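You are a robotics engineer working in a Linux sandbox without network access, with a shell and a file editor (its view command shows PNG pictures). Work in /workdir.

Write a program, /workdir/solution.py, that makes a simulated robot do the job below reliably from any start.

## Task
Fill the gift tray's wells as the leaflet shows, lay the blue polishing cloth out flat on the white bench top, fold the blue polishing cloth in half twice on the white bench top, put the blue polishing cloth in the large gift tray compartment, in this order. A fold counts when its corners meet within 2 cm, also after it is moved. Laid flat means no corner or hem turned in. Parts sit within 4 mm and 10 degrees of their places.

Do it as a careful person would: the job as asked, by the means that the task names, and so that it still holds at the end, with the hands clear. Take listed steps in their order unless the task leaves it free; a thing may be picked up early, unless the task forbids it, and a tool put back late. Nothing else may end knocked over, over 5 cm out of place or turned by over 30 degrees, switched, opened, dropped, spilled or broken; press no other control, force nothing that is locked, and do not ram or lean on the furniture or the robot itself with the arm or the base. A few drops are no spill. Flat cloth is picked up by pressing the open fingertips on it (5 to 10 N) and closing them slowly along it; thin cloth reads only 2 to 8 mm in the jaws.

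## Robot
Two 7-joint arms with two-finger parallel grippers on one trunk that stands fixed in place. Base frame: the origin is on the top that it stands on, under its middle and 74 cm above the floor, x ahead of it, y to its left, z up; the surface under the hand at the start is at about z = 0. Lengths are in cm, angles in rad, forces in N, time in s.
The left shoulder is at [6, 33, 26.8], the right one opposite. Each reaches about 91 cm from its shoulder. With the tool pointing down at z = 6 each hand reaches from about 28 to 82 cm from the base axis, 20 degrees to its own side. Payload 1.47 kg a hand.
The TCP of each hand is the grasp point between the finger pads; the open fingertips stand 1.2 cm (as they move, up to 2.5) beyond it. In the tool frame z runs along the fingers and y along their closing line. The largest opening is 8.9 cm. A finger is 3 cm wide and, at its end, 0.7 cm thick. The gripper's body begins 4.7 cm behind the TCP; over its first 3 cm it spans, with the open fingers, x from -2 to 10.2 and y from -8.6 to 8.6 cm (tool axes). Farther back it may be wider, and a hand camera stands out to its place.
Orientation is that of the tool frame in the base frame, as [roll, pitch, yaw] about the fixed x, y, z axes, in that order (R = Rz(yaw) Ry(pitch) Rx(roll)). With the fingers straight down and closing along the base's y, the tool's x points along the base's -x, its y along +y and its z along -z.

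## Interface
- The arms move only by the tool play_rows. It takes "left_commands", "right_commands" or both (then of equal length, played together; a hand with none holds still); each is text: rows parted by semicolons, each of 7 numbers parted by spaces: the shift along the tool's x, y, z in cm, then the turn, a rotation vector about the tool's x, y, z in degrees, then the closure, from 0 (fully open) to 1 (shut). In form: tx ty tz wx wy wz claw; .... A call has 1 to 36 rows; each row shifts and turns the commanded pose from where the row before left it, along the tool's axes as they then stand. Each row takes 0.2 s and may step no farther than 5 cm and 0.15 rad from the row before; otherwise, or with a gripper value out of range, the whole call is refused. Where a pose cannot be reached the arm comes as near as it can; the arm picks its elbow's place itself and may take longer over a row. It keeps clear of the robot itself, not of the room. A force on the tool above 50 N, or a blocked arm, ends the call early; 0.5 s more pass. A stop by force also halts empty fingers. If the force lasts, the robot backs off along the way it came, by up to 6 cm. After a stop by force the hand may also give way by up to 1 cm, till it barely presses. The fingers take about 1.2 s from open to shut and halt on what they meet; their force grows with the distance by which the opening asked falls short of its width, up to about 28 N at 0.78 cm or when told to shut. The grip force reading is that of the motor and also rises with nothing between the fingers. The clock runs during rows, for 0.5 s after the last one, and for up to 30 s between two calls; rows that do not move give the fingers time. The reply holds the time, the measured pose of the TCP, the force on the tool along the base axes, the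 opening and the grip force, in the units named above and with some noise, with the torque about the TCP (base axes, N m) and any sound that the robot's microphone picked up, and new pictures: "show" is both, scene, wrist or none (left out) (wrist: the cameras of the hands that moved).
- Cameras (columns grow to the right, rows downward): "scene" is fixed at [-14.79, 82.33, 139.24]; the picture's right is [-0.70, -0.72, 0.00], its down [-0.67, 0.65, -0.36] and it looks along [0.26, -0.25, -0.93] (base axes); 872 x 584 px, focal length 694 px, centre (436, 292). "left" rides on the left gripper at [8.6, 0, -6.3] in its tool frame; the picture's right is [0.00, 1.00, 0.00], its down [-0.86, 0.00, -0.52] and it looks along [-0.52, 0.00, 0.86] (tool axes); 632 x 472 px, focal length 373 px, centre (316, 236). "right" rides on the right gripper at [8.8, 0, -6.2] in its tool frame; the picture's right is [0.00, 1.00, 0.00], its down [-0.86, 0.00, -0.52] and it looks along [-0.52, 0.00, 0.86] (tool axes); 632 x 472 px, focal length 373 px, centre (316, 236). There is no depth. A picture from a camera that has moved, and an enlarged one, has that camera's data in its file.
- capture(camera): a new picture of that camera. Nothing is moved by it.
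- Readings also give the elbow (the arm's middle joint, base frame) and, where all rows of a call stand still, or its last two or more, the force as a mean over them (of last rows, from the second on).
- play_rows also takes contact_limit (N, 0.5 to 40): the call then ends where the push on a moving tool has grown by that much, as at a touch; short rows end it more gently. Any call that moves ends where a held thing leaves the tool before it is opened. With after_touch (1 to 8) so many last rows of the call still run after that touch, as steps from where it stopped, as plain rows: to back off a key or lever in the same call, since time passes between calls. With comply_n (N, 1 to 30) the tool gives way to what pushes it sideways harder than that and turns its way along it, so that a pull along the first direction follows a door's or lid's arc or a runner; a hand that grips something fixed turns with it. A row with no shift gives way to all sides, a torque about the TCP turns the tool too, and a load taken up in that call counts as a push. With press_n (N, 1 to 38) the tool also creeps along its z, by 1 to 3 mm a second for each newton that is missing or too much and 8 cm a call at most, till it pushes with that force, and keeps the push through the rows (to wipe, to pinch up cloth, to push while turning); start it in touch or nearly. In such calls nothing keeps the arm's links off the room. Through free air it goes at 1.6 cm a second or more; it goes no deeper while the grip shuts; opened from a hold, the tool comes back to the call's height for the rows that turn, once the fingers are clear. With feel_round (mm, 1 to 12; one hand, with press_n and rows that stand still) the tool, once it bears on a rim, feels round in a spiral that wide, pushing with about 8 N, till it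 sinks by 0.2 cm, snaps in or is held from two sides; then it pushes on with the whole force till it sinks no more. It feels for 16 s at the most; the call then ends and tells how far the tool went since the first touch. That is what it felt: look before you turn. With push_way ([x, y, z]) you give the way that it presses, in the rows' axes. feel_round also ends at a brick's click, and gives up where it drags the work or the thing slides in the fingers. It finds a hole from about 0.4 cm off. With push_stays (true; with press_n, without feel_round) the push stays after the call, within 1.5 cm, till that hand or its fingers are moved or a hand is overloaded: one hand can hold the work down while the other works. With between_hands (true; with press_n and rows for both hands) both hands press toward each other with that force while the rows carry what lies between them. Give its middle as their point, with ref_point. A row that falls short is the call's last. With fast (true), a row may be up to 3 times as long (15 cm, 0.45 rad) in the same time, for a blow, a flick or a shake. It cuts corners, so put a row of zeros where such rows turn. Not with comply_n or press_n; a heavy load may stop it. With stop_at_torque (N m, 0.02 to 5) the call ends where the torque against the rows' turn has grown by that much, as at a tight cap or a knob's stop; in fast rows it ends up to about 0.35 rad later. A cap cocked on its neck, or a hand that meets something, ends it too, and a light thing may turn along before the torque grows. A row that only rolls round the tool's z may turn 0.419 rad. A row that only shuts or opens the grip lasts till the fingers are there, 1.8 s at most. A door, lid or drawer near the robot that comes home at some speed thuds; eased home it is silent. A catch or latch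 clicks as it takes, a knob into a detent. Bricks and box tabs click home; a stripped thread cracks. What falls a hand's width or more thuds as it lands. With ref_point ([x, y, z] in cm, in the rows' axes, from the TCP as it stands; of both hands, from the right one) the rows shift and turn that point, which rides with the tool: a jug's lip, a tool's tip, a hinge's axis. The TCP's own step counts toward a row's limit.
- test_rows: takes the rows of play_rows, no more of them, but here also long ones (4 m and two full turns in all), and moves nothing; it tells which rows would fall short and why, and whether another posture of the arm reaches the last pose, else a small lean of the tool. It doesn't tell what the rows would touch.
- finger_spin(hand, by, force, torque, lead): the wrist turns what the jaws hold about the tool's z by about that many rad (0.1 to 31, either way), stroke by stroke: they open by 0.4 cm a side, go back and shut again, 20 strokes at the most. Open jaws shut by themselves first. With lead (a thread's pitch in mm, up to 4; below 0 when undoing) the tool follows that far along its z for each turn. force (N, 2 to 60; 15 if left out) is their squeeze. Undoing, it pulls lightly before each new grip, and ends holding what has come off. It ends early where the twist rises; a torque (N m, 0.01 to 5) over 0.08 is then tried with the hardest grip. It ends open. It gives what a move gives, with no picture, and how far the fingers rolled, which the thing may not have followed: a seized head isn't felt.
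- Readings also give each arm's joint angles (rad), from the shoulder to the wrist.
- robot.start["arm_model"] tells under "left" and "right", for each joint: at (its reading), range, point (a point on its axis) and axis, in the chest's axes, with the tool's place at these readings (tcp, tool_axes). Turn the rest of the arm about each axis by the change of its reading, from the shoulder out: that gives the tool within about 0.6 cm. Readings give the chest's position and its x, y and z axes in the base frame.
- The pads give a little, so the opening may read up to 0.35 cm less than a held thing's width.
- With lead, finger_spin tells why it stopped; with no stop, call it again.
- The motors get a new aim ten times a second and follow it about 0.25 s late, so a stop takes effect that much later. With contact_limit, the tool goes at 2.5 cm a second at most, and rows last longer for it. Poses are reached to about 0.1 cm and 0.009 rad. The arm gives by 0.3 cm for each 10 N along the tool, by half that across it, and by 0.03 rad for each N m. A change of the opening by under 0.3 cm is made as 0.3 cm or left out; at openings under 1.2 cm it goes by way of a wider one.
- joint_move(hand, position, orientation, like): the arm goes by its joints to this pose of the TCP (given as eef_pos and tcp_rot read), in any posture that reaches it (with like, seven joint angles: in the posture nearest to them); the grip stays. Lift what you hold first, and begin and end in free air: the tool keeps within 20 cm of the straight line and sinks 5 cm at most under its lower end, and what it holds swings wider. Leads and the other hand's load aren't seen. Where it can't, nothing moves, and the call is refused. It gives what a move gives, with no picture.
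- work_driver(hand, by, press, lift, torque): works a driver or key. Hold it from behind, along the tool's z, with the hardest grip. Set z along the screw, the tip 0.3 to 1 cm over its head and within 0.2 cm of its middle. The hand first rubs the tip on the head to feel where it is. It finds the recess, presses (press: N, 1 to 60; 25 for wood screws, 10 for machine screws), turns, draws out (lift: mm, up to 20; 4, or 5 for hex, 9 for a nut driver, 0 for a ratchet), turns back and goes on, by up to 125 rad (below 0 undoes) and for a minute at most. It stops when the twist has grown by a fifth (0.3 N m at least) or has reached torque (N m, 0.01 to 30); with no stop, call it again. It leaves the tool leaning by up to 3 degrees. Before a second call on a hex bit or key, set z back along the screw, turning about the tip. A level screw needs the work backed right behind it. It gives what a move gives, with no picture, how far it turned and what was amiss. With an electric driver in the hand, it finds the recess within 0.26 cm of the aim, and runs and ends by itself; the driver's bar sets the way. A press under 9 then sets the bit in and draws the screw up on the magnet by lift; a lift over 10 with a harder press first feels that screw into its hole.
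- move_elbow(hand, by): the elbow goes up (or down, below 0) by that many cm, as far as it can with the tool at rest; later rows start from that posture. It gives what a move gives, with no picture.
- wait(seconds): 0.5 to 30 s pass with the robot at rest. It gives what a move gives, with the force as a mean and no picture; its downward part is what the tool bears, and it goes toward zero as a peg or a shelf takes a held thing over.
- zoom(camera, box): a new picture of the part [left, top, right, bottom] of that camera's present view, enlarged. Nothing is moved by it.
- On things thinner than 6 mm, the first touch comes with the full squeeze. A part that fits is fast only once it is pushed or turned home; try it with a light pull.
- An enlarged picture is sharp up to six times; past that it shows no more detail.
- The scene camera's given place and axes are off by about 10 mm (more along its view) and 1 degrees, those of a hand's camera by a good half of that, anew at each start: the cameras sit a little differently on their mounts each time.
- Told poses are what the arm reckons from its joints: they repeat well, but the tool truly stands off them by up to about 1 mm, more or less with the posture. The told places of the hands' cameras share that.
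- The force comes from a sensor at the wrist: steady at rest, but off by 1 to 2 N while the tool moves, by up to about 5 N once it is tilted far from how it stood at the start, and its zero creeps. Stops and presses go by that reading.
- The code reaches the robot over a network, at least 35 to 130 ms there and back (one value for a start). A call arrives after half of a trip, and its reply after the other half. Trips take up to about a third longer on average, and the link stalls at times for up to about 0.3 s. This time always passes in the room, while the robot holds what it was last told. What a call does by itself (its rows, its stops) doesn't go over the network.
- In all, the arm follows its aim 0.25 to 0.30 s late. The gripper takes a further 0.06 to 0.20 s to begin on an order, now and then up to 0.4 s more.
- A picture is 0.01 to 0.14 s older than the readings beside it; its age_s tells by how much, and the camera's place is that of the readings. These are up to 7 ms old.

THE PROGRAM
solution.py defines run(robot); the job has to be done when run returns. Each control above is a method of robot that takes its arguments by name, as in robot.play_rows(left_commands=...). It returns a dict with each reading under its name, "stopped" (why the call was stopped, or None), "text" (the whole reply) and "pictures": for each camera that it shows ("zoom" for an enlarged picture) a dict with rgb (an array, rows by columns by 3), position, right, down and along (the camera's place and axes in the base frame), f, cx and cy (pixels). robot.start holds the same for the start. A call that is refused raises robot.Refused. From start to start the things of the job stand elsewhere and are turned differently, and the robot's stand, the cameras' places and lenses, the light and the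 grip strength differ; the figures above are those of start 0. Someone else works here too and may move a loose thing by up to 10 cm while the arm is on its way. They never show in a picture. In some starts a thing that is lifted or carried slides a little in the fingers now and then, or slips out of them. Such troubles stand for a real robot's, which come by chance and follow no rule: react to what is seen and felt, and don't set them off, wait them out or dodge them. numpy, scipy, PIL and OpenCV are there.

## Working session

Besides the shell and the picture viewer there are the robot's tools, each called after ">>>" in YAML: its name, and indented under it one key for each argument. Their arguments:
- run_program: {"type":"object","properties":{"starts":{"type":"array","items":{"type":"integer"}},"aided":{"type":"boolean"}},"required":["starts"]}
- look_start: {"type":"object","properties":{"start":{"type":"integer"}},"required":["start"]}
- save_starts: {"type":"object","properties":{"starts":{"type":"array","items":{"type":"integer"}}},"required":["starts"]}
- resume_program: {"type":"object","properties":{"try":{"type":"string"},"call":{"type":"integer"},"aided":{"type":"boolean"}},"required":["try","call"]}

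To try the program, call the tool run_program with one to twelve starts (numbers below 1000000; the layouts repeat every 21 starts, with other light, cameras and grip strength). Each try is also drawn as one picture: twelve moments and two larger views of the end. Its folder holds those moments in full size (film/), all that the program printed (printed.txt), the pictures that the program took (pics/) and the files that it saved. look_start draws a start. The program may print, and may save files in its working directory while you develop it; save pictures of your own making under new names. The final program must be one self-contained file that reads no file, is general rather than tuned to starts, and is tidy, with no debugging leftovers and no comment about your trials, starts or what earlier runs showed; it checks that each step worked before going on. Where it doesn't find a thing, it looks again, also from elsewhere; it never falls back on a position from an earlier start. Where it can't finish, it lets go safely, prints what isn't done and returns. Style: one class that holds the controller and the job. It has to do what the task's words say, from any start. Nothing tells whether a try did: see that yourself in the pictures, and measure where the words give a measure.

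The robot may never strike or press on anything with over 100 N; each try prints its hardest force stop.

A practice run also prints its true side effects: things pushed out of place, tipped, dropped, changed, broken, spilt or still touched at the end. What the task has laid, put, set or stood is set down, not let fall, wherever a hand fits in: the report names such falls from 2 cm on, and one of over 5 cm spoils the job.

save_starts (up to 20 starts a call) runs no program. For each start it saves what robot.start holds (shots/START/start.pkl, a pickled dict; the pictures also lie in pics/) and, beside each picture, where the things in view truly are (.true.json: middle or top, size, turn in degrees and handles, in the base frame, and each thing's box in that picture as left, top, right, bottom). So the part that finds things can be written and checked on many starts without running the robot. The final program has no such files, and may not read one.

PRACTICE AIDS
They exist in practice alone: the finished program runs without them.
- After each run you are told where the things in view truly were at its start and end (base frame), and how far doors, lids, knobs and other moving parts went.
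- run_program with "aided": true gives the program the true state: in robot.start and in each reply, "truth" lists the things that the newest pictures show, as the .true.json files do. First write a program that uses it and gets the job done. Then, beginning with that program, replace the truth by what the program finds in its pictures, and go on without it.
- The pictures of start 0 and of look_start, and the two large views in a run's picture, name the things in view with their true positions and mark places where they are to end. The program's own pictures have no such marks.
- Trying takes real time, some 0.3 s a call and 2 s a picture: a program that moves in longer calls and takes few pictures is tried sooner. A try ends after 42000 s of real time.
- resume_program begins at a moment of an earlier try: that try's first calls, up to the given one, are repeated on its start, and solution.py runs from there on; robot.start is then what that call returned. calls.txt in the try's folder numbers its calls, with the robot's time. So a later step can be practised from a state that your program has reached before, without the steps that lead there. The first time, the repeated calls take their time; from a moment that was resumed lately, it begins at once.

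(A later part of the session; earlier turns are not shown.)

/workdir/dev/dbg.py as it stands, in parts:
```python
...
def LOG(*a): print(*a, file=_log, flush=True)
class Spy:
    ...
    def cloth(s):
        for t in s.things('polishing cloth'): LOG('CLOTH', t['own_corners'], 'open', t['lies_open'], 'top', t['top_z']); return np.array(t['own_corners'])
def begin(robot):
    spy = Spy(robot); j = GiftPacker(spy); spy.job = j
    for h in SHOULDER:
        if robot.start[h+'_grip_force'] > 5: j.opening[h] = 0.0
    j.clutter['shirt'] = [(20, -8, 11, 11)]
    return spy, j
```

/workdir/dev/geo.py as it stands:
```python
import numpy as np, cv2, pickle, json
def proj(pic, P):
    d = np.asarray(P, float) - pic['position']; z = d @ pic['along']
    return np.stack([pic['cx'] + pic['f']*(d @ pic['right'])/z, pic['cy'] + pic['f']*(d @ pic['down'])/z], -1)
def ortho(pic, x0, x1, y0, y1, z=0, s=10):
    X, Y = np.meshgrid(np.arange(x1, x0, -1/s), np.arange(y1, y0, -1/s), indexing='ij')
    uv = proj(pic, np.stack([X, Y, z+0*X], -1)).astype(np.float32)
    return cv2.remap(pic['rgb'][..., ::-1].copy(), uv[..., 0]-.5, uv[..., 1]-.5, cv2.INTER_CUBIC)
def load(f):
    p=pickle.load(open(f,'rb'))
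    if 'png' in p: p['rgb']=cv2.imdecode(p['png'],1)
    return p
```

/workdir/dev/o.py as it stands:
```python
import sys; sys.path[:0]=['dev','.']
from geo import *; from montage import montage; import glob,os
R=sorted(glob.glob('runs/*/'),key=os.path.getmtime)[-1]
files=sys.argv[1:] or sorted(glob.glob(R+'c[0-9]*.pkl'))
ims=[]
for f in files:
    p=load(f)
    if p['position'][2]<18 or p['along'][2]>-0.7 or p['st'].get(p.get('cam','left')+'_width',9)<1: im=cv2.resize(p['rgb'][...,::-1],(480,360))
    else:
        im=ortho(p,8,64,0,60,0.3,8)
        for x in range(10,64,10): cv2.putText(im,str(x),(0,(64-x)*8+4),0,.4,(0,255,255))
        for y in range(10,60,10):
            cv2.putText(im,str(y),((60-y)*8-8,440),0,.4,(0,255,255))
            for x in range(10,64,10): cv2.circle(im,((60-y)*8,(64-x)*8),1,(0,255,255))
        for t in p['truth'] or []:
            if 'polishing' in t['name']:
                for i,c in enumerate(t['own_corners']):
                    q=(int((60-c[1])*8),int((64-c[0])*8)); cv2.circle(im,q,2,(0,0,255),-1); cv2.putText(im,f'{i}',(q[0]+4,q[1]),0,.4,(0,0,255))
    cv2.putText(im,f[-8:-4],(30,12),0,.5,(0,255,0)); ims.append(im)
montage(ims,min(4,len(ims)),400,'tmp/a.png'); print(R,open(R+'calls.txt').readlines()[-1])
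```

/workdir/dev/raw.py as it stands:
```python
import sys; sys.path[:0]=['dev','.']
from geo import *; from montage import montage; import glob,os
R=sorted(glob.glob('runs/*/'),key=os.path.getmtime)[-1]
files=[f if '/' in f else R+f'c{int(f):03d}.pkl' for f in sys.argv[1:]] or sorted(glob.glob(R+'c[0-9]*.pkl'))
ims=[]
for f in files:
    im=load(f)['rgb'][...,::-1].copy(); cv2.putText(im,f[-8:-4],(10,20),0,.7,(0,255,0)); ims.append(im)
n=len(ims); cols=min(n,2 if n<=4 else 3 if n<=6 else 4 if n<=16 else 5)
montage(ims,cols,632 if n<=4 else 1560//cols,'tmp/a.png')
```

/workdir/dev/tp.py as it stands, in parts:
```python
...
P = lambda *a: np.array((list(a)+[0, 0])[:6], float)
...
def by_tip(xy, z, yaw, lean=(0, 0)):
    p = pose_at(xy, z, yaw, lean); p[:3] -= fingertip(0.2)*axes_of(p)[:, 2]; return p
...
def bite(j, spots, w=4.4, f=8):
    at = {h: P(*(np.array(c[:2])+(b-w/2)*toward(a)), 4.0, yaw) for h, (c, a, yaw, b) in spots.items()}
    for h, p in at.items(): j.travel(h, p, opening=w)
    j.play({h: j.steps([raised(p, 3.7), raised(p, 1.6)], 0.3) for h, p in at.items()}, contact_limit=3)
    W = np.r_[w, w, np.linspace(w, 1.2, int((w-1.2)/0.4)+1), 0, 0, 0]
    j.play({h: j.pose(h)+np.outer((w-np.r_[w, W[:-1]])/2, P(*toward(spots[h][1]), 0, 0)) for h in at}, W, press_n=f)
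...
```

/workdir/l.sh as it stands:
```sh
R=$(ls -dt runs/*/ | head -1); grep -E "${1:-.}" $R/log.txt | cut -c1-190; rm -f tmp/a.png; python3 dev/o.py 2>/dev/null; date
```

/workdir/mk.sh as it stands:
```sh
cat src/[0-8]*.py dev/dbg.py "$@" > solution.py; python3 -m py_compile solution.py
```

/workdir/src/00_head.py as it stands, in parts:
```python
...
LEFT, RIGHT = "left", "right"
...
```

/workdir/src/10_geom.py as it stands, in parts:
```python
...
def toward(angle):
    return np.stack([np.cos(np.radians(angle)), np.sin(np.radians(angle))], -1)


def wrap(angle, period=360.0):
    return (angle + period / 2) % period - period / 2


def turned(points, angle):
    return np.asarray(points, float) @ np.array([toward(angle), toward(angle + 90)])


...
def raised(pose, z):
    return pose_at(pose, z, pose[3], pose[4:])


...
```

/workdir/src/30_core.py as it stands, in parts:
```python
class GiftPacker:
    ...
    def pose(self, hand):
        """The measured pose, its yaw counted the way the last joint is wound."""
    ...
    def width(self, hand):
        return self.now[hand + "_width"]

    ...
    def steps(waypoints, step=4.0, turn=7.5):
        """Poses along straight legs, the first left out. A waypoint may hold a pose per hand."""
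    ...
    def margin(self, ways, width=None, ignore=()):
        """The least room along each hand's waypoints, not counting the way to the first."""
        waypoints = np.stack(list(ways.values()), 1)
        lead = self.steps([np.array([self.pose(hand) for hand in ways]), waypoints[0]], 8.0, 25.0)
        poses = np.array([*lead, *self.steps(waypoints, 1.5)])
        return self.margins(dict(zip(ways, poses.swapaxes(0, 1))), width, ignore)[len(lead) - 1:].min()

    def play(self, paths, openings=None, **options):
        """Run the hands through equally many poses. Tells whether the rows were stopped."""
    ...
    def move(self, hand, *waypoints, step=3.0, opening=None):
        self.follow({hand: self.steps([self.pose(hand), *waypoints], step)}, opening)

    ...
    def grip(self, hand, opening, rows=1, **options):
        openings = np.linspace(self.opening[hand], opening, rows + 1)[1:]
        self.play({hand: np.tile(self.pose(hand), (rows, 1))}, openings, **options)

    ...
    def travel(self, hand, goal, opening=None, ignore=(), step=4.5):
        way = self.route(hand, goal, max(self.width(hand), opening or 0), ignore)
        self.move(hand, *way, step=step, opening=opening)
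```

View /workdir/tmp/a.png

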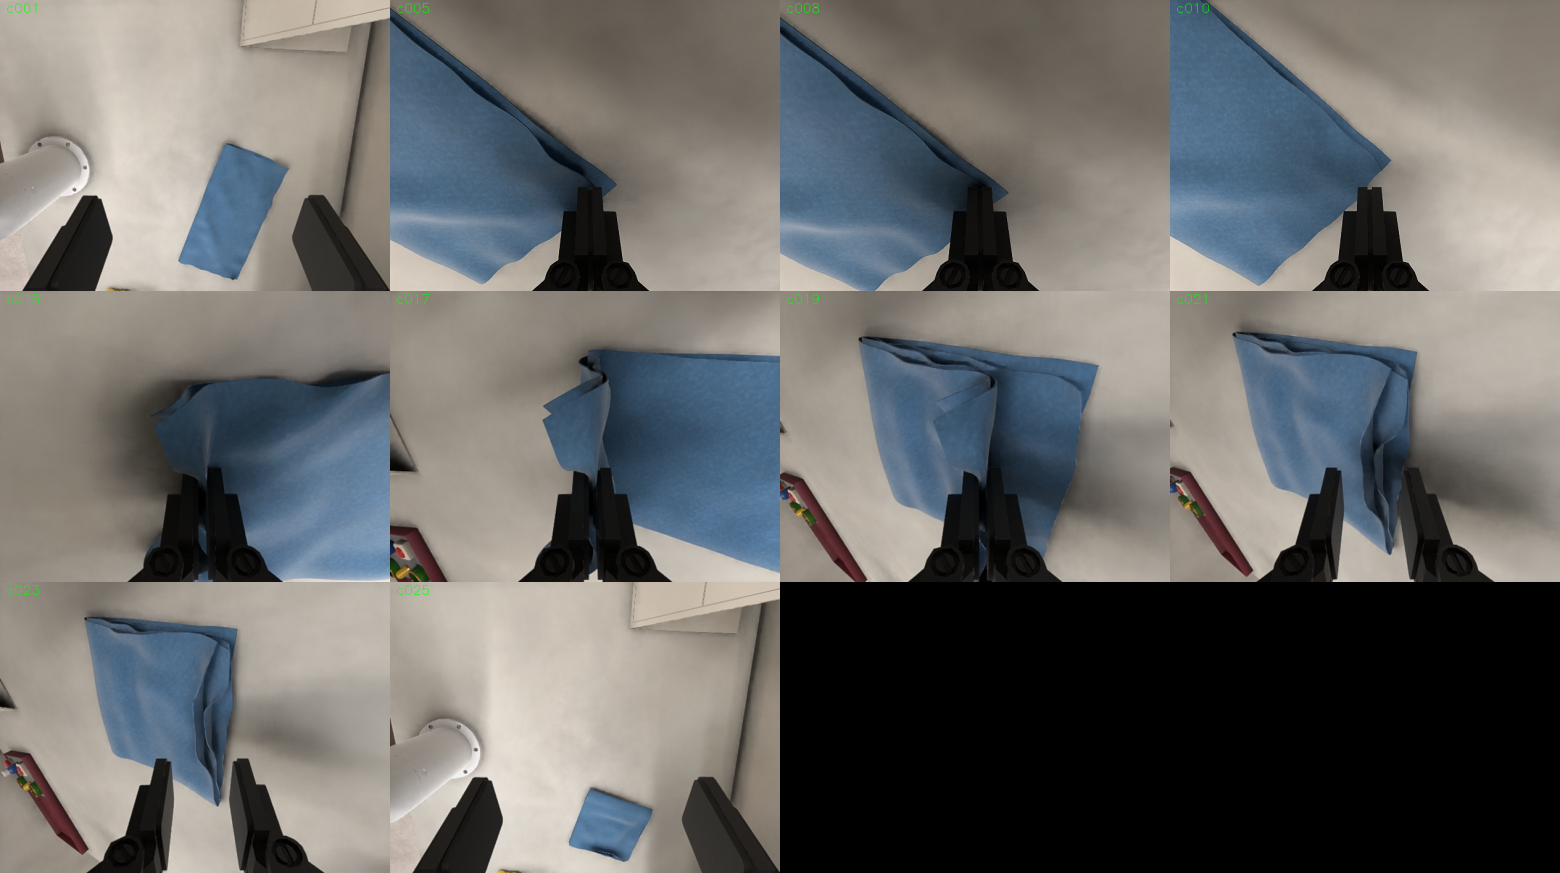

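```bash
cd /workdir && cat > dev/e23.py <<'EOF'
def run(robot):
    s, j = begin(robot); s.capture(camera=LEFT); C = s.cloth()[:, :2]
    a = -20.0; tray = np.array([14.2, 76, 1.0]); j.leaflet = np.array([42.5, 76, -3])
    e = C[1]-7*toward(a)
    bite(j, {LEFT: (e, a+90, a-180, 4.2)}, 6); s.capture(camera=LEFT); s.cloth()
    A = j.pose(LEFT); n = toward(a+90)
    W = [A, by_tip(A[:2]+1*n, 4, A[3], (-12, 0)), by_tip(A[:2]+5*n-[2, 0], 10, A[3], (-18, 0)), by_tip(A[:2]+10*n-[6, 0], 15, A[3], (-10, 0)), P(33, 33, 22, -180)]
    m = j.margin({LEFT: np.array(W)}); LOG('margin', m)
    if m < -0.7: return
    j.move(LEFT, *W[1:], step=1.8); s.capture(camera=LEFT); s.cloth()
    c = tray[:2]+turned([-6.25, 0], tray[2]); yaw = tray[2]-180; o = toward(yaw+90)
    j.travel(LEFT, P(*(c-7.5*o), 22, yaw), step=3); s.capture(camera=LEFT); s.cloth()
    j.move(LEFT, by_tip(c-7.5*o, 12, yaw), step=1.5); s.capture(camera=LEFT)
    j.move(LEFT, by_tip(c-3*o, 9.5, yaw), by_tip(c+1*o, 5.5, yaw), by_tip(c+3*o, 1.0, yaw), step=1.2); s.capture(camera=LEFT); s.cloth()
    k = np.linspace(0, 1, 7)
    j.play({LEFT: j.pose(LEFT)+np.outer(k, P(*(2.5*o), 0.6, 0))}, np.minimum(k*6, 4.5)); s.capture(camera=LEFT); s.cloth()
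    j.move(LEFT, raised(j.pose(LEFT), 8), P(*c, 22, yaw)); j.grip(LEFT, 8.9); s.capture(camera=LEFT); s.cloth()
EOF
sh mk.sh dev/tp.py dev/e23.py
```

```text
(no output)
```

>>> resume_program:
  try: "034_start1"
  call: 310
  aided: true

```text
start 1: the program ran to its end; ended at 617 s after 18 calls; force stops 0; side effects: none; picture: runs/035_start1/film.png
truly, at the start (base frame, cm): gift tray middle [14.2, 76.0, 1.1], turned -89.0 degrees; napkin ring middle [31.1, 48.4, 1.4], turned -72.0 degrees; thimble middle [28.2, 27.5, 1.4], turned -91.0 degrees; napkin ring middle [27.9, 58.0, 1.4], turned -84.0 degrees; pill pot middle [35.2, 41.5, 1.6], turned -100.0 degrees; polish phial middle [37.7, 49.7, 2.6], turned -80.0 degrees; brooch mount middle [17.9, 93.6, 1.3], turned -98.0 degrees; blue polishing cloth middle [19.5, 44.7, 1.6], its own corners [[13.6, 49.4, 0.1], [9.6, 43.4, 1.0], [29.2, 41.0, 0.1], [22.7, 53.4, 0.1]], 26% lying open; white bench top top [29.6, 19.2, 0.0], turned -90.0 degrees; large gift tray compartment top [8.0, 75.9, 0.4], turned -89.0 degrees; yellow t-shirt middle [19.9, -7.1, 3.2], its own corners (two of the hem, then the upper outer ends) [[12.0, -7.5, 0.1], [19.2, -6.7, 0.1], [24.8, -16.9, 0.1], [14.4, 0.6, 0.1]], the middle of its top edge [28.3, -9.3, 0.5], 20% lying open
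truly, at the end (base frame, cm): gift tray middle [14.2, 76.0, 1.1], turned -89.0 degrees; napkin ring middle [20.7, 82.4, 1.9], turned -41.0 degrees; thimble middle [20.6, 76.6, 2.4], turned -59.0 degrees; napkin ring middle [20.9, 69.7, 1.9], turned -52.0 degrees; pill pot middle [26.9, 82.5, 2.1], turned -69.0 degrees; polish phial middle [26.9, 76.1, 3.1], turned -49.0 degrees; brooch mount middle [27.1, 69.8, 1.8], turned 91.0 degrees; blue polishing cloth middle [7.7, 78.0, 1.7], its own corners [[14.5, 70.6, 0.7], [12.9, 82.7, 0.8], [9.2, 70.6, 1.5], [14.2, 70.2, 0.7]], 24% lying open; white bench top top [29.6, 19.2, 0.0], turned -90.0 degrees; large gift tray compartment top [8.0, 75.9, 0.4], turned -89.0 degrees; folded yellow t-shirt middle [16.7, -49.5, 3.1], turned -89.0 degrees; yellow t-shirt middle [19.9, -7.1, 3.2], its own corners (two of the hem, then the upper outer ends) [[12.0, -7.5, 0.1], [19.2, -6.7, 0.1], [24.8, -16.9, 0.1], [14.4, 0.6, 0.1]], the middle of its top edge [28.3, -9.3, 0.5], 20% lying open; folded yellow t-shirt middle [16.6, -50.3, 1.0], turned -91.0 degrees
```

```bash
cd /workdir && sh l.sh; python3 dev/raw.py
```

```text
#1 cap left 
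CLOTH [[42.7, 6.0, 0.9], [43.0, 5.1, 0.1], [42.4, 5.5, 0.7], [42.1, 5.5, 0.8]] open 0.26 top 1.9
#2 [7s t=590] bite>travel>move l [ 36.9   8.7   3.8 159.8   0.3  -0.1] z=3.82 F=[0.2 0.2 0. ] w=6.04 g=0.0 q3,7=-0.4,0.2
#3 [16s t=592] bite l [ 36.9   8.7   2.4 160.3  -0.2  -0.3] z=2.37 F=[ 0.  -0.1  1.4] w=6.04 g=0.1 q3,7=-0.4,0.2
#4 [54s t=597] bite l [ 38.   11.3   2.7 160.   -0.4   0.2] z=2.73 F=[-0.1 -1.8  8.1] w=0.32 g=10.8 q3,7=-0.5,0.1
#5 cap left 
CLOTH [[42.8, 7.8, 3.5], [43.5, 5.9, 0.1], [41.2, 7.6, 1.8], [41.8, 7.8, 3.7]] open 0.25 top 3.7
margin 2.8683231257351345
#6 [92s t=601] move l [  32.8   33.1   21.8 -179.8    0.2   -0.3] z=21.78 F=[ 0.3 -0.4  0.4] w=0.32 g=10.6 q3,7=-0.6,0.5
#7 cap left 
CLOTH [[39.0, 31.4, 21.5], [39.3, 30.9, 4.1], [34.5, 30.5, 19.0], [38.6, 31.5, 21.9]] open 0.11 top 22.0
#8 [129s t=606] travel>move l [   7.8   83.4   21.9 -179.    -0.     0.3] z=21.93 F=[ 0.3 -0.5  0.2] w=0.32 g=10.7 q3,7=-1.3,-0.8
#9 cap left 
CLOTH [[14.1, 81.8, 21.6], [14.9, 82.2, 4.5], [9.6, 81.0, 19.2], [13.8, 81.9, 22.0]] open 0.11 top 22.2
#10 [143s t=608] move l [   7.8   83.3   14.5 -179.     0.1   -0.3] z=14.5 F=[0.2 0.1 0. ] w=0.32 g=11.2 q3,7=-1.4,-0.7
#11 cap left 
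#12 [176s t=611] move l [   8.1   72.9    3.6 -179.1   -0.     0.1] z=3.61 F=[0.6 0.1 1. ] w=0.32 g=11.0 q3,7=-1.5,-0.6
#13 cap left 
CLOTH [[14.0, 71.0, 3.7], [12.9, 82.7, 0.8], [8.7, 72.3, 0.8], [13.7, 70.9, 3.8]] open 0.21 top 4.2
#14 [193s t=613]  l [   8.1   70.4    4.2 -179.2   -0.     0. ] z=4.16 F=[0.2 0.  0.1] w=4.51 g=0.0 q3,7=-1.5,-0.6
#15 cap left 
CLOTH [[14.5, 70.6, 0.7], [12.9, 82.7, 0.8], [9.2, 70.6, 1.5], [14.2, 70.2, 0.7]] open 0.24 top 4.1
#16 [196s t=616] move l [   7.8   75.9   22.  -178.8   -0.1   -0.1] z=22.01 F=[ 0.3  0.  -0.6] w=4.51 g=0.0 q3,7=-1.2,-0.7
#17 [198s t=617] grip l [   7.9   75.9   21.9 -178.9    0.    -0.1] z=21.94 F=[ 0.2 -0.1 -0.1] w=8.83 g=0.0 q3,7=-1.2,-0.7
#18 cap left 
CLOTH [[14.5, 70.6, 0.7], [12.9, 82.7, 0.8], [9.2, 70.6, 1.5], [14.2, 70.2, 0.7]] open 0.24 top 4.1
runs/035_start1/ 328 617.2 s capture

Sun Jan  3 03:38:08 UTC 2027
```

View /workdir/tmp/a.png

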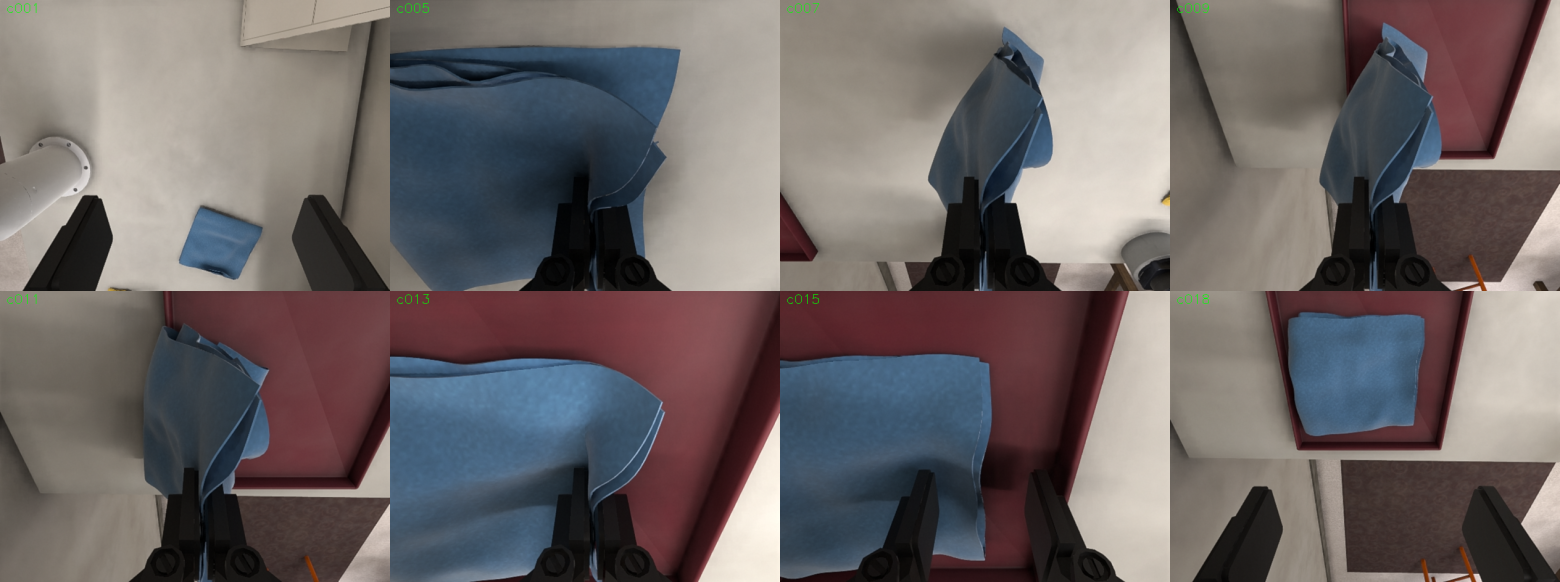

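```bash
cd /workdir && cat >> dev/tp.py <<'EOF'
def outline(s, h, z=0.5):
    p = s.capture(camera=h)['pictures'][h]; im = cv2.GaussianBlur(p['rgb'].astype(np.float32), (0, 0), 0.8)
    m = ((im[..., 2]-im[..., 0])/(im[..., 2]+im[..., 0]+12) > 0.15).astype(np.uint8)
    c = max(cv2.findContours(m, 0, 1)[0], key=cv2.contourArea)[:, 0]+0.5
    d = np.c_[(c-[p['cx'], p['cy']])/p['f'], np.ones(len(c))] @ np.array([p['right'], p['down'], p['along']]); o = np.array(p['position'])
    return o[:2]+d[:, :2]*((z-o[2])/d[:, 2])[:, None]
def rect(s, h, a):
    o = outline(s, h); r = cv2.minAreaRect(o.astype(np.float32)); a += wrap(r[2]-a, 90); size = np.ptp(turned(o, -a), axis=0); LOG('RECT', r[0], a, size); return np.array(r[0]), a, size
EOF
cat > dev/e23.py <<'EOF'
def run(robot):
    s, j = begin(robot); c, a, size = rect(s, LEFT, -20)
    tray = np.array([14.2, 76, 1.0]); j.leaflet = np.array([42.5, 76, -3])
    n = toward(a+90); e = c+size[1]/2*n
    bite(j, {LEFT: (e, a-90, a-180, 3.2)}, 5.2); s.capture(camera=LEFT); s.cloth()
    A = j.pose(LEFT)
    W = [A, by_tip(A[:2]-[1, 0], 3, A[3], (-14, 0)), by_tip(A[:2]-[3, 0], 9, A[3], (-24, 0)), by_tip(A[:2]+2*n-[7, 0], 14, A[3], (-14, 0)), P(32, 35, 21, -180)]
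    m = j.margin({LEFT: np.array(W)}); LOG('margin', m)
    if m < -0.7: return
    j.move(LEFT, *W[1:], step=1.8); s.capture(camera=LEFT); s.cloth()
    c = tray[:2]+turned([-6.25, 0], tray[2]); yaw = tray[2]-180; o = toward(yaw-90)
    j.travel(LEFT, P(*(c-13*o), 21, yaw), step=3); j.now.update(s.move_elbow(hand=LEFT, by=20)); s.capture(camera=LEFT); s.cloth()
    j.move(LEFT, by_tip(c-11*o, 12.5, yaw), by_tip(c-7*o, 10, yaw), step=1.5); s.capture(camera=LEFT); s.cloth()
    j.move(LEFT, by_tip(c-2*o, 7, yaw), by_tip(c+2.5*o, 3.5, yaw), by_tip(c+4*o, 1.0, yaw), step=1.2); s.capture(camera=LEFT); s.cloth()
    k = np.linspace(0, 1, 7)
    j.play({LEFT: j.pose(LEFT)+np.outer(k, P(*(2.2*o), 0.6, 0))}, np.minimum(k*6, 4.0)); s.capture(camera=LEFT); s.cloth()
    j.move(LEFT, raised(j.pose(LEFT), 8), P(*c, 22, yaw)); j.grip(LEFT, 8.9); s.capture(camera=LEFT); s.cloth()
EOF
sh mk.sh dev/tp.py dev/e23.py
```

```text
(no output)
```

>>> resume_program:
  try: "034_start1"
  call: 310
  aided: true

```text
start 1: the program crashed; ended at 611 s after 13 calls; force stops 0; side effects: polishing cloth is still touched; picture: runs/036_start1/film.png
truly, at the start (base frame, cm): gift tray middle [14.2, 76.0, 1.1], turned -89.0 degrees; napkin ring middle [31.1, 48.4, 1.4], turned -72.0 degrees; thimble middle [28.2, 27.5, 1.4], turned -91.0 degrees; napkin ring middle [27.9, 58.0, 1.4], turned -84.0 degrees; pill pot middle [35.2, 41.5, 1.6], turned -100.0 degrees; polish phial middle [37.7, 49.7, 2.6], turned -80.0 degrees; brooch mount middle [17.9, 93.6, 1.3], turned -98.0 degrees; blue polishing cloth middle [19.5, 44.7, 1.6], its own corners [[13.6, 49.4, 0.1], [9.6, 43.4, 1.0], [29.2, 41.0, 0.1], [22.7, 53.4, 0.1]], 26% lying open; white bench top top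 [29.6, 19.2, 0.0], turned -90.0 degrees; large gift tray compartment top [8.0, 75.9, 0.4], turned -89.0 degrees; yellow t-shirt middle [19.9, -7.1, 3.2], its own corners (two of the hem, then the upper outer ends) [[12.0, -7.5, 0.1], [19.2, -6.7, 0.1], [24.8, -16.9, 0.1], [14.4, 0.6, 0.1]], the middle of its top edge [28.3, -9.3, 0.5], 20% lying open
truly, at the end (base frame, cm): gift tray middle [14.2, 76.0, 1.1], turned -89.0 degrees; napkin ring middle [20.7, 82.4, 1.9], turned -41.0 degrees; thimble middle [20.6, 76.6, 2.4], turned -59.0 degrees; napkin ring middle [20.9, 69.7, 1.9], turned -52.0 degrees; pill pot middle [26.9, 82.5, 2.1], turned -69.0 degrees; blue polishing cloth middle [10.6, 68.0, 1.9], its own corners [[15.4, 69.2, 0.6], [10.2, 66.8, 1.3], [10.8, 54.9, 0.4], [9.0, 55.6, 0.8]], 28% lying open; white bench top top [29.6, 19.2, 0.0], turned -90.0 degrees; large gift tray compartment top [8.0, 75.9, 0.4], turned -89.0 degrees; folded yellow t-shirt middle [16.7, -49.5, 3.1], turned -89.0 degrees; yellow t-shirt middle [19.9, -7.1, 3.2], its own corners (two of the hem, then the upper outer ends) [[12.0, -7.5, 0.1], [19.2, -6.7, 0.1], [24.8, -16.9, 0.1], [14.4, 0.6, 0.1]], the middle of its top edge [28.3, -9.3, 0.5], 20% lying open; folded yellow t-shirt middle [16.6, -50.3, 1.0], turned -91.0 degrees; leaflet middle [52.2, 75.8, 13.3], turned -93.0 degrees
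Traceback (most recent call last):
  File "solution.py", line 464, in run
    j.move(LEFT, by_tip(c-2*o, 7, yaw), by_tip(c+2.5*o, 3.5, yaw), by_tip(c+4*o, 1.0, yaw), step=1.2); s.capture(camera=LEFT); s.cloth()
    ~~~~~~^^^^^^^^^^^^^^^^^^^^^^^^^^^^^^^^^^^^^^^^^^^^^^^^^^^^^^^^^^^^^^^^^^^^^^^^^^^^^^^^^^^^^^^^^^^
  File "solution.py", line 257, in move
    self.follow({hand: self.steps([self.pose(hand), *waypoints], step)}, opening)
    ~~~~~~~~~~~^^^^^^^^^^^^^^^^^^^^^^^^^^^^^^^^^^^^^^^^^^^^^^^^^^^^^^^^^^^^^^^^^^
  File "solution.py", line 251, in follow
    raise RuntimeError(self.now["stopped"])
RuntimeError: stopped in row 13 (left hand): the held thing left the tool; the commanded pose is now the measured one
```

```bash
cd /workdir && sh l.sh; python3 dev/raw.py
```

```text
#1 cap left rect>outline
RECT (39.416473388671875, 15.203254699707031) -20.43872833251953 [14.6 14.5]
#2 [9s t=589] bite>travel>move l [ 41.7  21.5   3.9 159.4   0.1  -0.3] z=3.89 F=[-0.2 -0.2  0.1] w=5.24 g=0.0 q3,7=-0.5,-0.1
#3 [18s t=591] bite l [ 41.8  21.4   2.5 159.6  -0.    0.3] z=2.52 F=[0.2 0.5 1.1] w=5.24 g=0.1 q3,7=-0.4,-0.2
#4 [46s t=596] bite l [ 41.   19.1   2.8 159.8  -0.    0.2] z=2.75 F=[1.  1.8 6.9] w=0.12 g=5.6 q3,7=-0.4,-0.1
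#5 cap left 
CLOTH [[42.4, 5.4, 0.8], [42.7, 4.5, 0.1], [42.1, 4.9, 0.6], [41.8, 4.9, 0.7]] open 0.26 top 1.9
margin 1.722737442216137
#6 [72s t=600] move l [  31.9   35.    20.7 -179.8    0.1   -0.2] z=20.7 F=[0.9 0.2 0.1] w=0.12 g=5.1 q3,7=-0.6,0.4
#7 cap left 
CLOTH [[37.0, 39.6, 6.3], [32.2, 39.3, 2.6], [37.4, 24.9, 0.4], [37.1, 24.6, 0.5]] open 0.16 top 18.8
#8 [84s t=604] travel>move l [   8.2   63.    21.  -179.     0.1    0.4] z=20.99 F=[ 0.5  0.  -0.7] w=0.12 g=5.2 q3,7=-1.0,-0.5
#9 [89s t=605]  l [   8.3   63.    21.  -179.1    0.3    0.2] z=20.98 F=[ 0.3  0.  -0.3] w=0.12 g=5.8 q3,7=-0.6,-1.1
#10 cap left 
CLOTH [[11.8, 68.1, 6.5], [7.5, 66.0, 2.8], [14.9, 54.1, 0.4], [14.7, 53.8, 0.6]] open 0.15 top 19.1
#11 [99s t=608] move l [   8.1   68.9   12.6 -179.    -0.1    0.3] z=12.57 F=[0.1 0.3 0.4] w=0.12 g=5.2 q3,7=-1.0,-1.2
#12 cap left 
CLOTH [[14.7, 68.3, 0.6], [8.5, 67.4, 0.8], [14.7, 54.0, 0.3], [14.7, 53.7, 0.5]] open 0.22 top 10.6
#13 [112s t=611] move l [   8.    80.     3.6 -179.1    0.    -0.2] z=3.58 F=[0.4 0.  0.5] w=0.0 g=0.0 q3,7=-0.8,-1.9
    !! stopped in row 13 (left hand): the held thing left the tool; the commanded pose is now the measured one
runs/036_start1/ 323 611.2 s play_rows

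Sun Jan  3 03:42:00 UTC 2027
```

View /workdir/tmp/a.png

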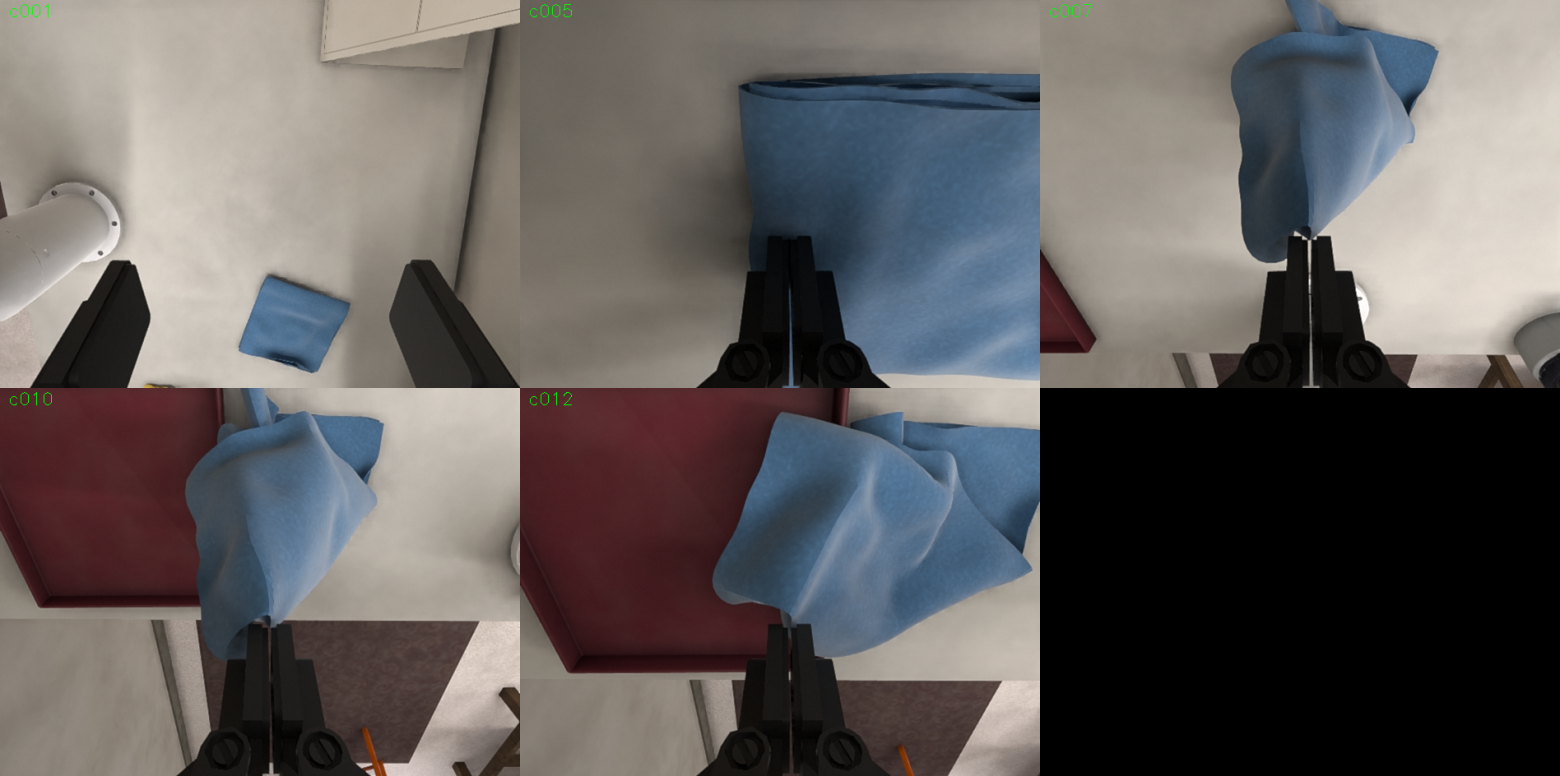

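```bash
cd /workdir && python3 - <<'EOF'
s=open('dev/e23.py').read()
s=s.replace("bite(j, {LEFT: (e, a-90, a-180, 3.2)}, 5.2); s.capture(camera=LEFT); s.cloth()","bite(j, {LEFT: (e, a-90, a-180, 8.2)}, 7.0, 9); s.capture(camera=LEFT); s.cloth()\n    if j.width(LEFT) < 0.45: return")
open('dev/e23.py','w').write(s)
EOF
sh mk.sh dev/tp.py dev/e23.py
```

```text
(no output)
```

>>> resume_program:
  try: "034_start1"
  call: 310
  aided: true

```text
start 1: the program ran to its end; ended at 618 s after 19 calls; force stops 0; side effects: none; picture: runs/037_start1/film.png
truly, at the start (base frame, cm): gift tray middle [14.2, 76.0, 1.1], turned -89.0 degrees; napkin ring middle [31.1, 48.4, 1.4], turned -72.0 degrees; thimble middle [28.2, 27.5, 1.4], turned -91.0 degrees; napkin ring middle [27.9, 58.0, 1.4], turned -84.0 degrees; pill pot middle [35.2, 41.5, 1.6], turned -100.0 degrees; polish phial middle [37.7, 49.7, 2.6], turned -80.0 degrees; brooch mount middle [17.9, 93.6, 1.3], turned -98.0 degrees; blue polishing cloth middle [19.5, 44.7, 1.6], its own corners [[13.6, 49.4, 0.1], [9.6, 43.4, 1.0], [29.2, 41.0, 0.1], [22.7, 53.4, 0.1]], 26% lying open; white bench top top [29.6, 19.2, 0.0], turned -90.0 degrees; large gift tray compartment top [8.0, 75.9, 0.4], turned -89.0 degrees; yellow t-shirt middle [19.9, -7.1, 3.2], its own corners (two of the hem, then the upper outer ends) [[12.0, -7.5, 0.1], [19.2, -6.7, 0.1], [24.8, -16.9, 0.1], [14.4, 0.6, 0.1]], the middle of its top edge [28.3, -9.3, 0.5], 20% lying open
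truly, at the end (base frame, cm): gift tray middle [14.2, 76.0, 1.1], turned -89.0 degrees; polish phial middle [26.9, 76.1, 3.1], turned -49.0 degrees; brooch mount middle [27.1, 69.8, 1.8], turned 91.0 degrees; blue polishing cloth middle [8.1, 77.7, 1.3], its own corners [[15.1, 73.0, 1.1], [15.7, 71.3, 0.6], [15.4, 72.1, 1.1], [14.7, 71.8, 1.3]], 21% lying open; white bench top top [29.6, 19.2, 0.0], turned -90.0 degrees; large gift tray compartment top [8.0, 75.9, 0.4], turned -89.0 degrees; folded yellow t-shirt middle [16.7, -49.5, 3.1], turned -89.0 degrees; yellow t-shirt middle [19.9, -7.1, 3.2], its own corners (two of the hem, then the upper outer ends) [[12.0, -7.5, 0.1], [19.2, -6.7, 0.1], [24.8, -16.9, 0.1], [14.4, 0.6, 0.1]], the middle of its top edge [28.3, -9.3, 0.5], 20% lying open; folded yellow t-shirt middle [16.6, -50.3, 1.0], turned -91.0 degrees
```

```bash
cd /workdir && sh l.sh; python3 dev/raw.py
```

```text
#1 cap left rect>outline
RECT (39.416473388671875, 15.203254699707031) -20.43872833251953 [14.6 14.5]
#2 [6s t=589] bite>travel>move l [ 40.4  17.7   3.9 159.3   0.1   0. ] z=3.89 F=[0.1 0.4 0.1] w=7.03 g=0.0 q3,7=-0.4,0.0
#3 [15s t=591] bite l [ 40.3  17.6   2.2 159.8   0.1   0. ] z=2.17 F=[-0.1 -0.2  0.7] w=7.03 g=0.4 q3,7=-0.3,-0.0
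#4 [53s t=596] bite l [ 39.2  14.2   2.8 160.   -0.4  -0.2] z=2.76 F=[1.5 2.  8.7] w=0.48 g=28.1 q3,7=-0.3,0.1
#5 cap left 
CLOTH [[42.2, 5.1, 0.7], [42.9, 4.0, 0.1], [42.1, 4.3, 0.6], [41.7, 4.3, 0.7]] open 0.18 top 3.8
margin 2.270412061395696
#6 [101s t=601] move l [ 32.   35.   20.7 179.8   0.4  -0.1] z=20.66 F=[ 0.6 -0.2  0. ] w=0.48 g=27.8 q3,7=-0.6,0.4
#7 cap left 
CLOTH [[39.1, 32.7, 12.0], [39.6, 33.3, 9.5], [38.5, 32.2, 10.7], [38.3, 32.2, 10.6]] open 0.1 top 21.5
#8 [134s t=604] travel>move l [   8.2   63.    20.9 -179.     0.1    0.2] z=20.87 F=[ 0.4 -0.5 -0.2] w=0.48 g=27.9 q3,7=-1.0,-0.5
#9 [146s t=606]  l [   8.2   63.    20.9 -179.     0.1    0.1] z=20.92 F=[ 0.2 -0.1 -0.1] w=0.48 g=28.2 q3,7=-0.7,-1.0
#10 cap left 
CLOTH [[15.5, 60.9, 12.3], [16.1, 62.0, 9.7], [14.8, 60.7, 10.8], [14.8, 60.5, 10.9]] open 0.09 top 21.7
#11 [166s t=608] move l [   8.1   68.8   12.5 -179.     0.1    0.1] z=12.51 F=[-0.2 -0.1 -0.3] w=0.48 g=27.9 q3,7=-1.1,-1.1
#12 cap left 
CLOTH [[15.5, 66.8, 3.9], [16.2, 67.1, 1.6], [15.4, 66.5, 2.9], [15.0, 66.2, 2.7]] open 0.1 top 13.3
#13 [204s t=612] move l [   7.9   80.     3.6 -179.3   -0.1    0.2] z=3.62 F=[-0.5 -0.7  1.3] w=0.48 g=28.2 q3,7=-0.9,-2.0
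#14 cap left 
CLOTH [[15.0, 72.8, 1.2], [15.7, 71.3, 0.6], [15.4, 72.1, 1.1], [14.8, 71.8, 1.4]] open 0.19 top 4.5
#15 [215s t=614]  l [   7.9   82.1    4.1 -179.1    0.    -0. ] z=4.1 F=[ 0.1 -0.1 -0.1] w=4.0 g=0.0 q3,7=-0.9,-2.0
#16 cap left 
CLOTH [[15.0, 73.1, 1.1], [15.7, 71.3, 0.6], [15.3, 72.1, 1.1], [14.7, 71.9, 1.3]] open 0.21 top 4.2
#17 [222s t=616] move l [   7.9   75.8   22.  -179.1   -0.2    0.1] z=22.0 F=[0.1 0.1 0.1] w=4.0 g=0.0 q3,7=-1.1,-1.3
#18 [224s t=618] grip l [   7.9   75.9   22.  -179.1   -0.2    0.2] z=21.98 F=[0.5 0.  0.1] w=8.88 g=0.1 q3,7=-1.1,-1.3
#19 cap left 
CLOTH [[15.1, 73.0, 1.1], [15.7, 71.3, 0.6], [15.4, 72.1, 1.1], [14.7, 71.8, 1.3]] open 0.21 top 4.2
runs/037_start1/ 329 617.8 s capture

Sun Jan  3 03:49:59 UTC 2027
```

View /workdir/tmp/a.png

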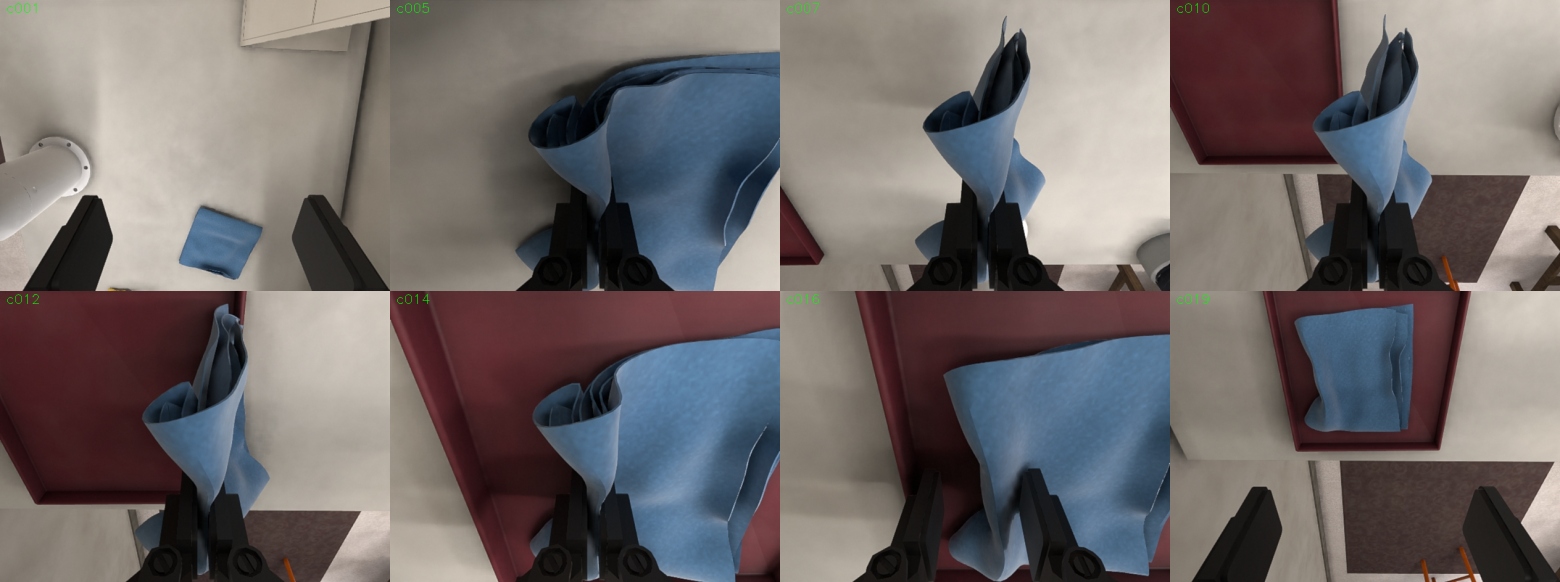

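```bash
cd /workdir && python3 - <<'EOF'
s=open('dev/e23.py').read()
s=s.replace("8.2)}, 7.0, 9)","8.4)}, 6.4, 9)")
s=s[:s.index("    W = [A")]+'''    W = [A, by_tip(A[:2]-[1, 0], 3, A[3], (-14, 0)), by_tip(A[:2]-[3, 0], 8, A[3], (-20, 0)), P(32, 35, 16, -180)]
    j.move(LEFT, *W[1:], step=2.5); s.capture(camera=LEFT); s.cloth()
    c = tray[:2]+turned([-6.25, 0], tray[2]); yaw = tray[2]-180; o = toward(yaw-90)
    j.travel(LEFT, P(*(c-5*o), 14, yaw), step=4)
    j.move(LEFT, by_tip(c-5*o, 7.5, yaw), by_tip(c-1.5*o, 3, yaw), by_tip(c-1.4*o, 1.5, yaw), step=1.5); s.capture(camera=LEFT); s.cloth()
    j.play({LEFT: j.steps([j.pose(LEFT), raised(j.pose(LEFT), 2.6)], 0.3)}, contact_limit=4); s.capture(camera=LEFT); s.cloth()
    W = np.r_[0, 0, 0, np.linspace(0, 6.8, 12)[1:], 6.8]
    j.play({LEFT: j.pose(LEFT)+np.outer(np.r_[0, W[:-1]]/2, P(*o, 0, 0))}, W, press_n=7); s.capture(camera=LEFT); s.cloth()
    j.move(LEFT, raised(j.pose(LEFT), 8), P(*c, 22, yaw)); s.capture(camera=LEFT); s.cloth()
'''
open('dev/e23.py','w').write(s)
EOF
sh mk.sh dev/tp.py dev/e23.py
```

```text
(no output)
```

>>> resume_program:
  try: "034_start1"
  call: 310
  aided: true

```text
start 1: the program ran to its end; ended at 596 s after 5 calls; force stops 0; side effects: polishing cloth is still touched; picture: runs/038_start1/film.png
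truly, at the start (base frame, cm): gift tray middle [14.2, 76.0, 1.1], turned -89.0 degrees; napkin ring middle [31.1, 48.4, 1.4], turned -72.0 degrees; thimble middle [28.2, 27.5, 1.4], turned -91.0 degrees; napkin ring middle [27.9, 58.0, 1.4], turned -84.0 degrees; pill pot middle [35.2, 41.5, 1.6], turned -100.0 degrees; polish phial middle [37.7, 49.7, 2.6], turned -80.0 degrees; brooch mount middle [17.9, 93.6, 1.3], turned -98.0 degrees; blue polishing cloth middle [19.5, 44.7, 1.6], its own corners [[13.6, 49.4, 0.1], [9.6, 43.4, 1.0], [29.2, 41.0, 0.1], [22.7, 53.4, 0.1]], 26% lying open; white bench top top [29.6, 19.2, 0.0], turned -90.0 degrees; large gift tray compartment top [8.0, 75.9, 0.4], turned -89.0 degrees; yellow t-shirt middle [19.9, -7.1, 3.2], its own corners (two of the hem, then the upper outer ends) [[12.0, -7.5, 0.1], [19.2, -6.7, 0.1], [24.8, -16.9, 0.1], [14.4, 0.6, 0.1]], the middle of its top edge [28.3, -9.3, 0.5], 20% lying open
truly, at the end (base frame, cm): gift tray middle [14.2, 76.0, 1.1], turned -89.0 degrees; napkin ring middle [20.7, 82.4, 1.9], turned -41.0 degrees; thimble middle [20.6, 76.6, 2.4], turned -59.0 degrees; pill pot middle [26.9, 82.5, 2.1], turned -69.0 degrees; blue polishing cloth middle [38.5, 12.2, 0.9], its own corners [[44.7, 7.2, 0.5], [42.4, 4.0, 0.1], [41.7, 4.4, 0.6], [41.4, 4.5, 1.2]], 18% lying open; white bench top top [29.6, 19.2, 0.0], turned -90.0 degrees; large gift tray compartment top [8.0, 75.9, 0.4], turned -89.0 degrees; yellow t-shirt middle [19.9, -7.1, 3.2], its own corners (two of the hem, then the upper outer ends) [[12.0, -7.5, 0.1], [19.2, -6.7, 0.1], [24.8, -16.9, 0.1], [14.4, 0.6, 0.1]], the middle of its top edge [28.3, -9.3, 0.5], 20% lying open; folded yellow t-shirt middle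 [16.7, -49.5, 3.1], turned -89.0 degrees; folded yellow t-shirt middle [16.6, -50.3, 1.0], turned -91.0 degrees
```

```bash
cd /workdir && sh l.sh; python3 dev/raw.py
```

```text
#1 cap left rect>outline
RECT (39.416473388671875, 15.203254699707031) -20.43872833251953 [14.6 14.5]
#2 [6s t=589] bite>travel>move l [ 40.1  17.3   3.8 159.5   0.   -0.1] z=3.81 F=[0.2 0.4 0.2] w=6.43 g=0.0 q3,7=-0.3,0.0
#3 [17s t=591] bite l [ 40.1  17.1   2.4 159.6   0.   -0.1] z=2.35 F=[-0.1  0.3  1.2] w=6.43 g=0.2 q3,7=-0.3,0.0
#4 [64s t=596] bite l [ 39.2  14.1   2.8 159.6  -0.2  -0. ] z=2.78 F=[0.5 1.4 8.7] w=0.4 g=27.9 q3,7=-0.3,0.1
#5 cap left 
CLOTH [[44.7, 7.2, 0.5], [42.4, 4.0, 0.1], [41.7, 4.4, 0.6], [41.4, 4.5, 1.2]] open 0.17 top 3.7
runs/038_start1/ 315 596.0 s capture

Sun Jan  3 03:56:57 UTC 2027
```

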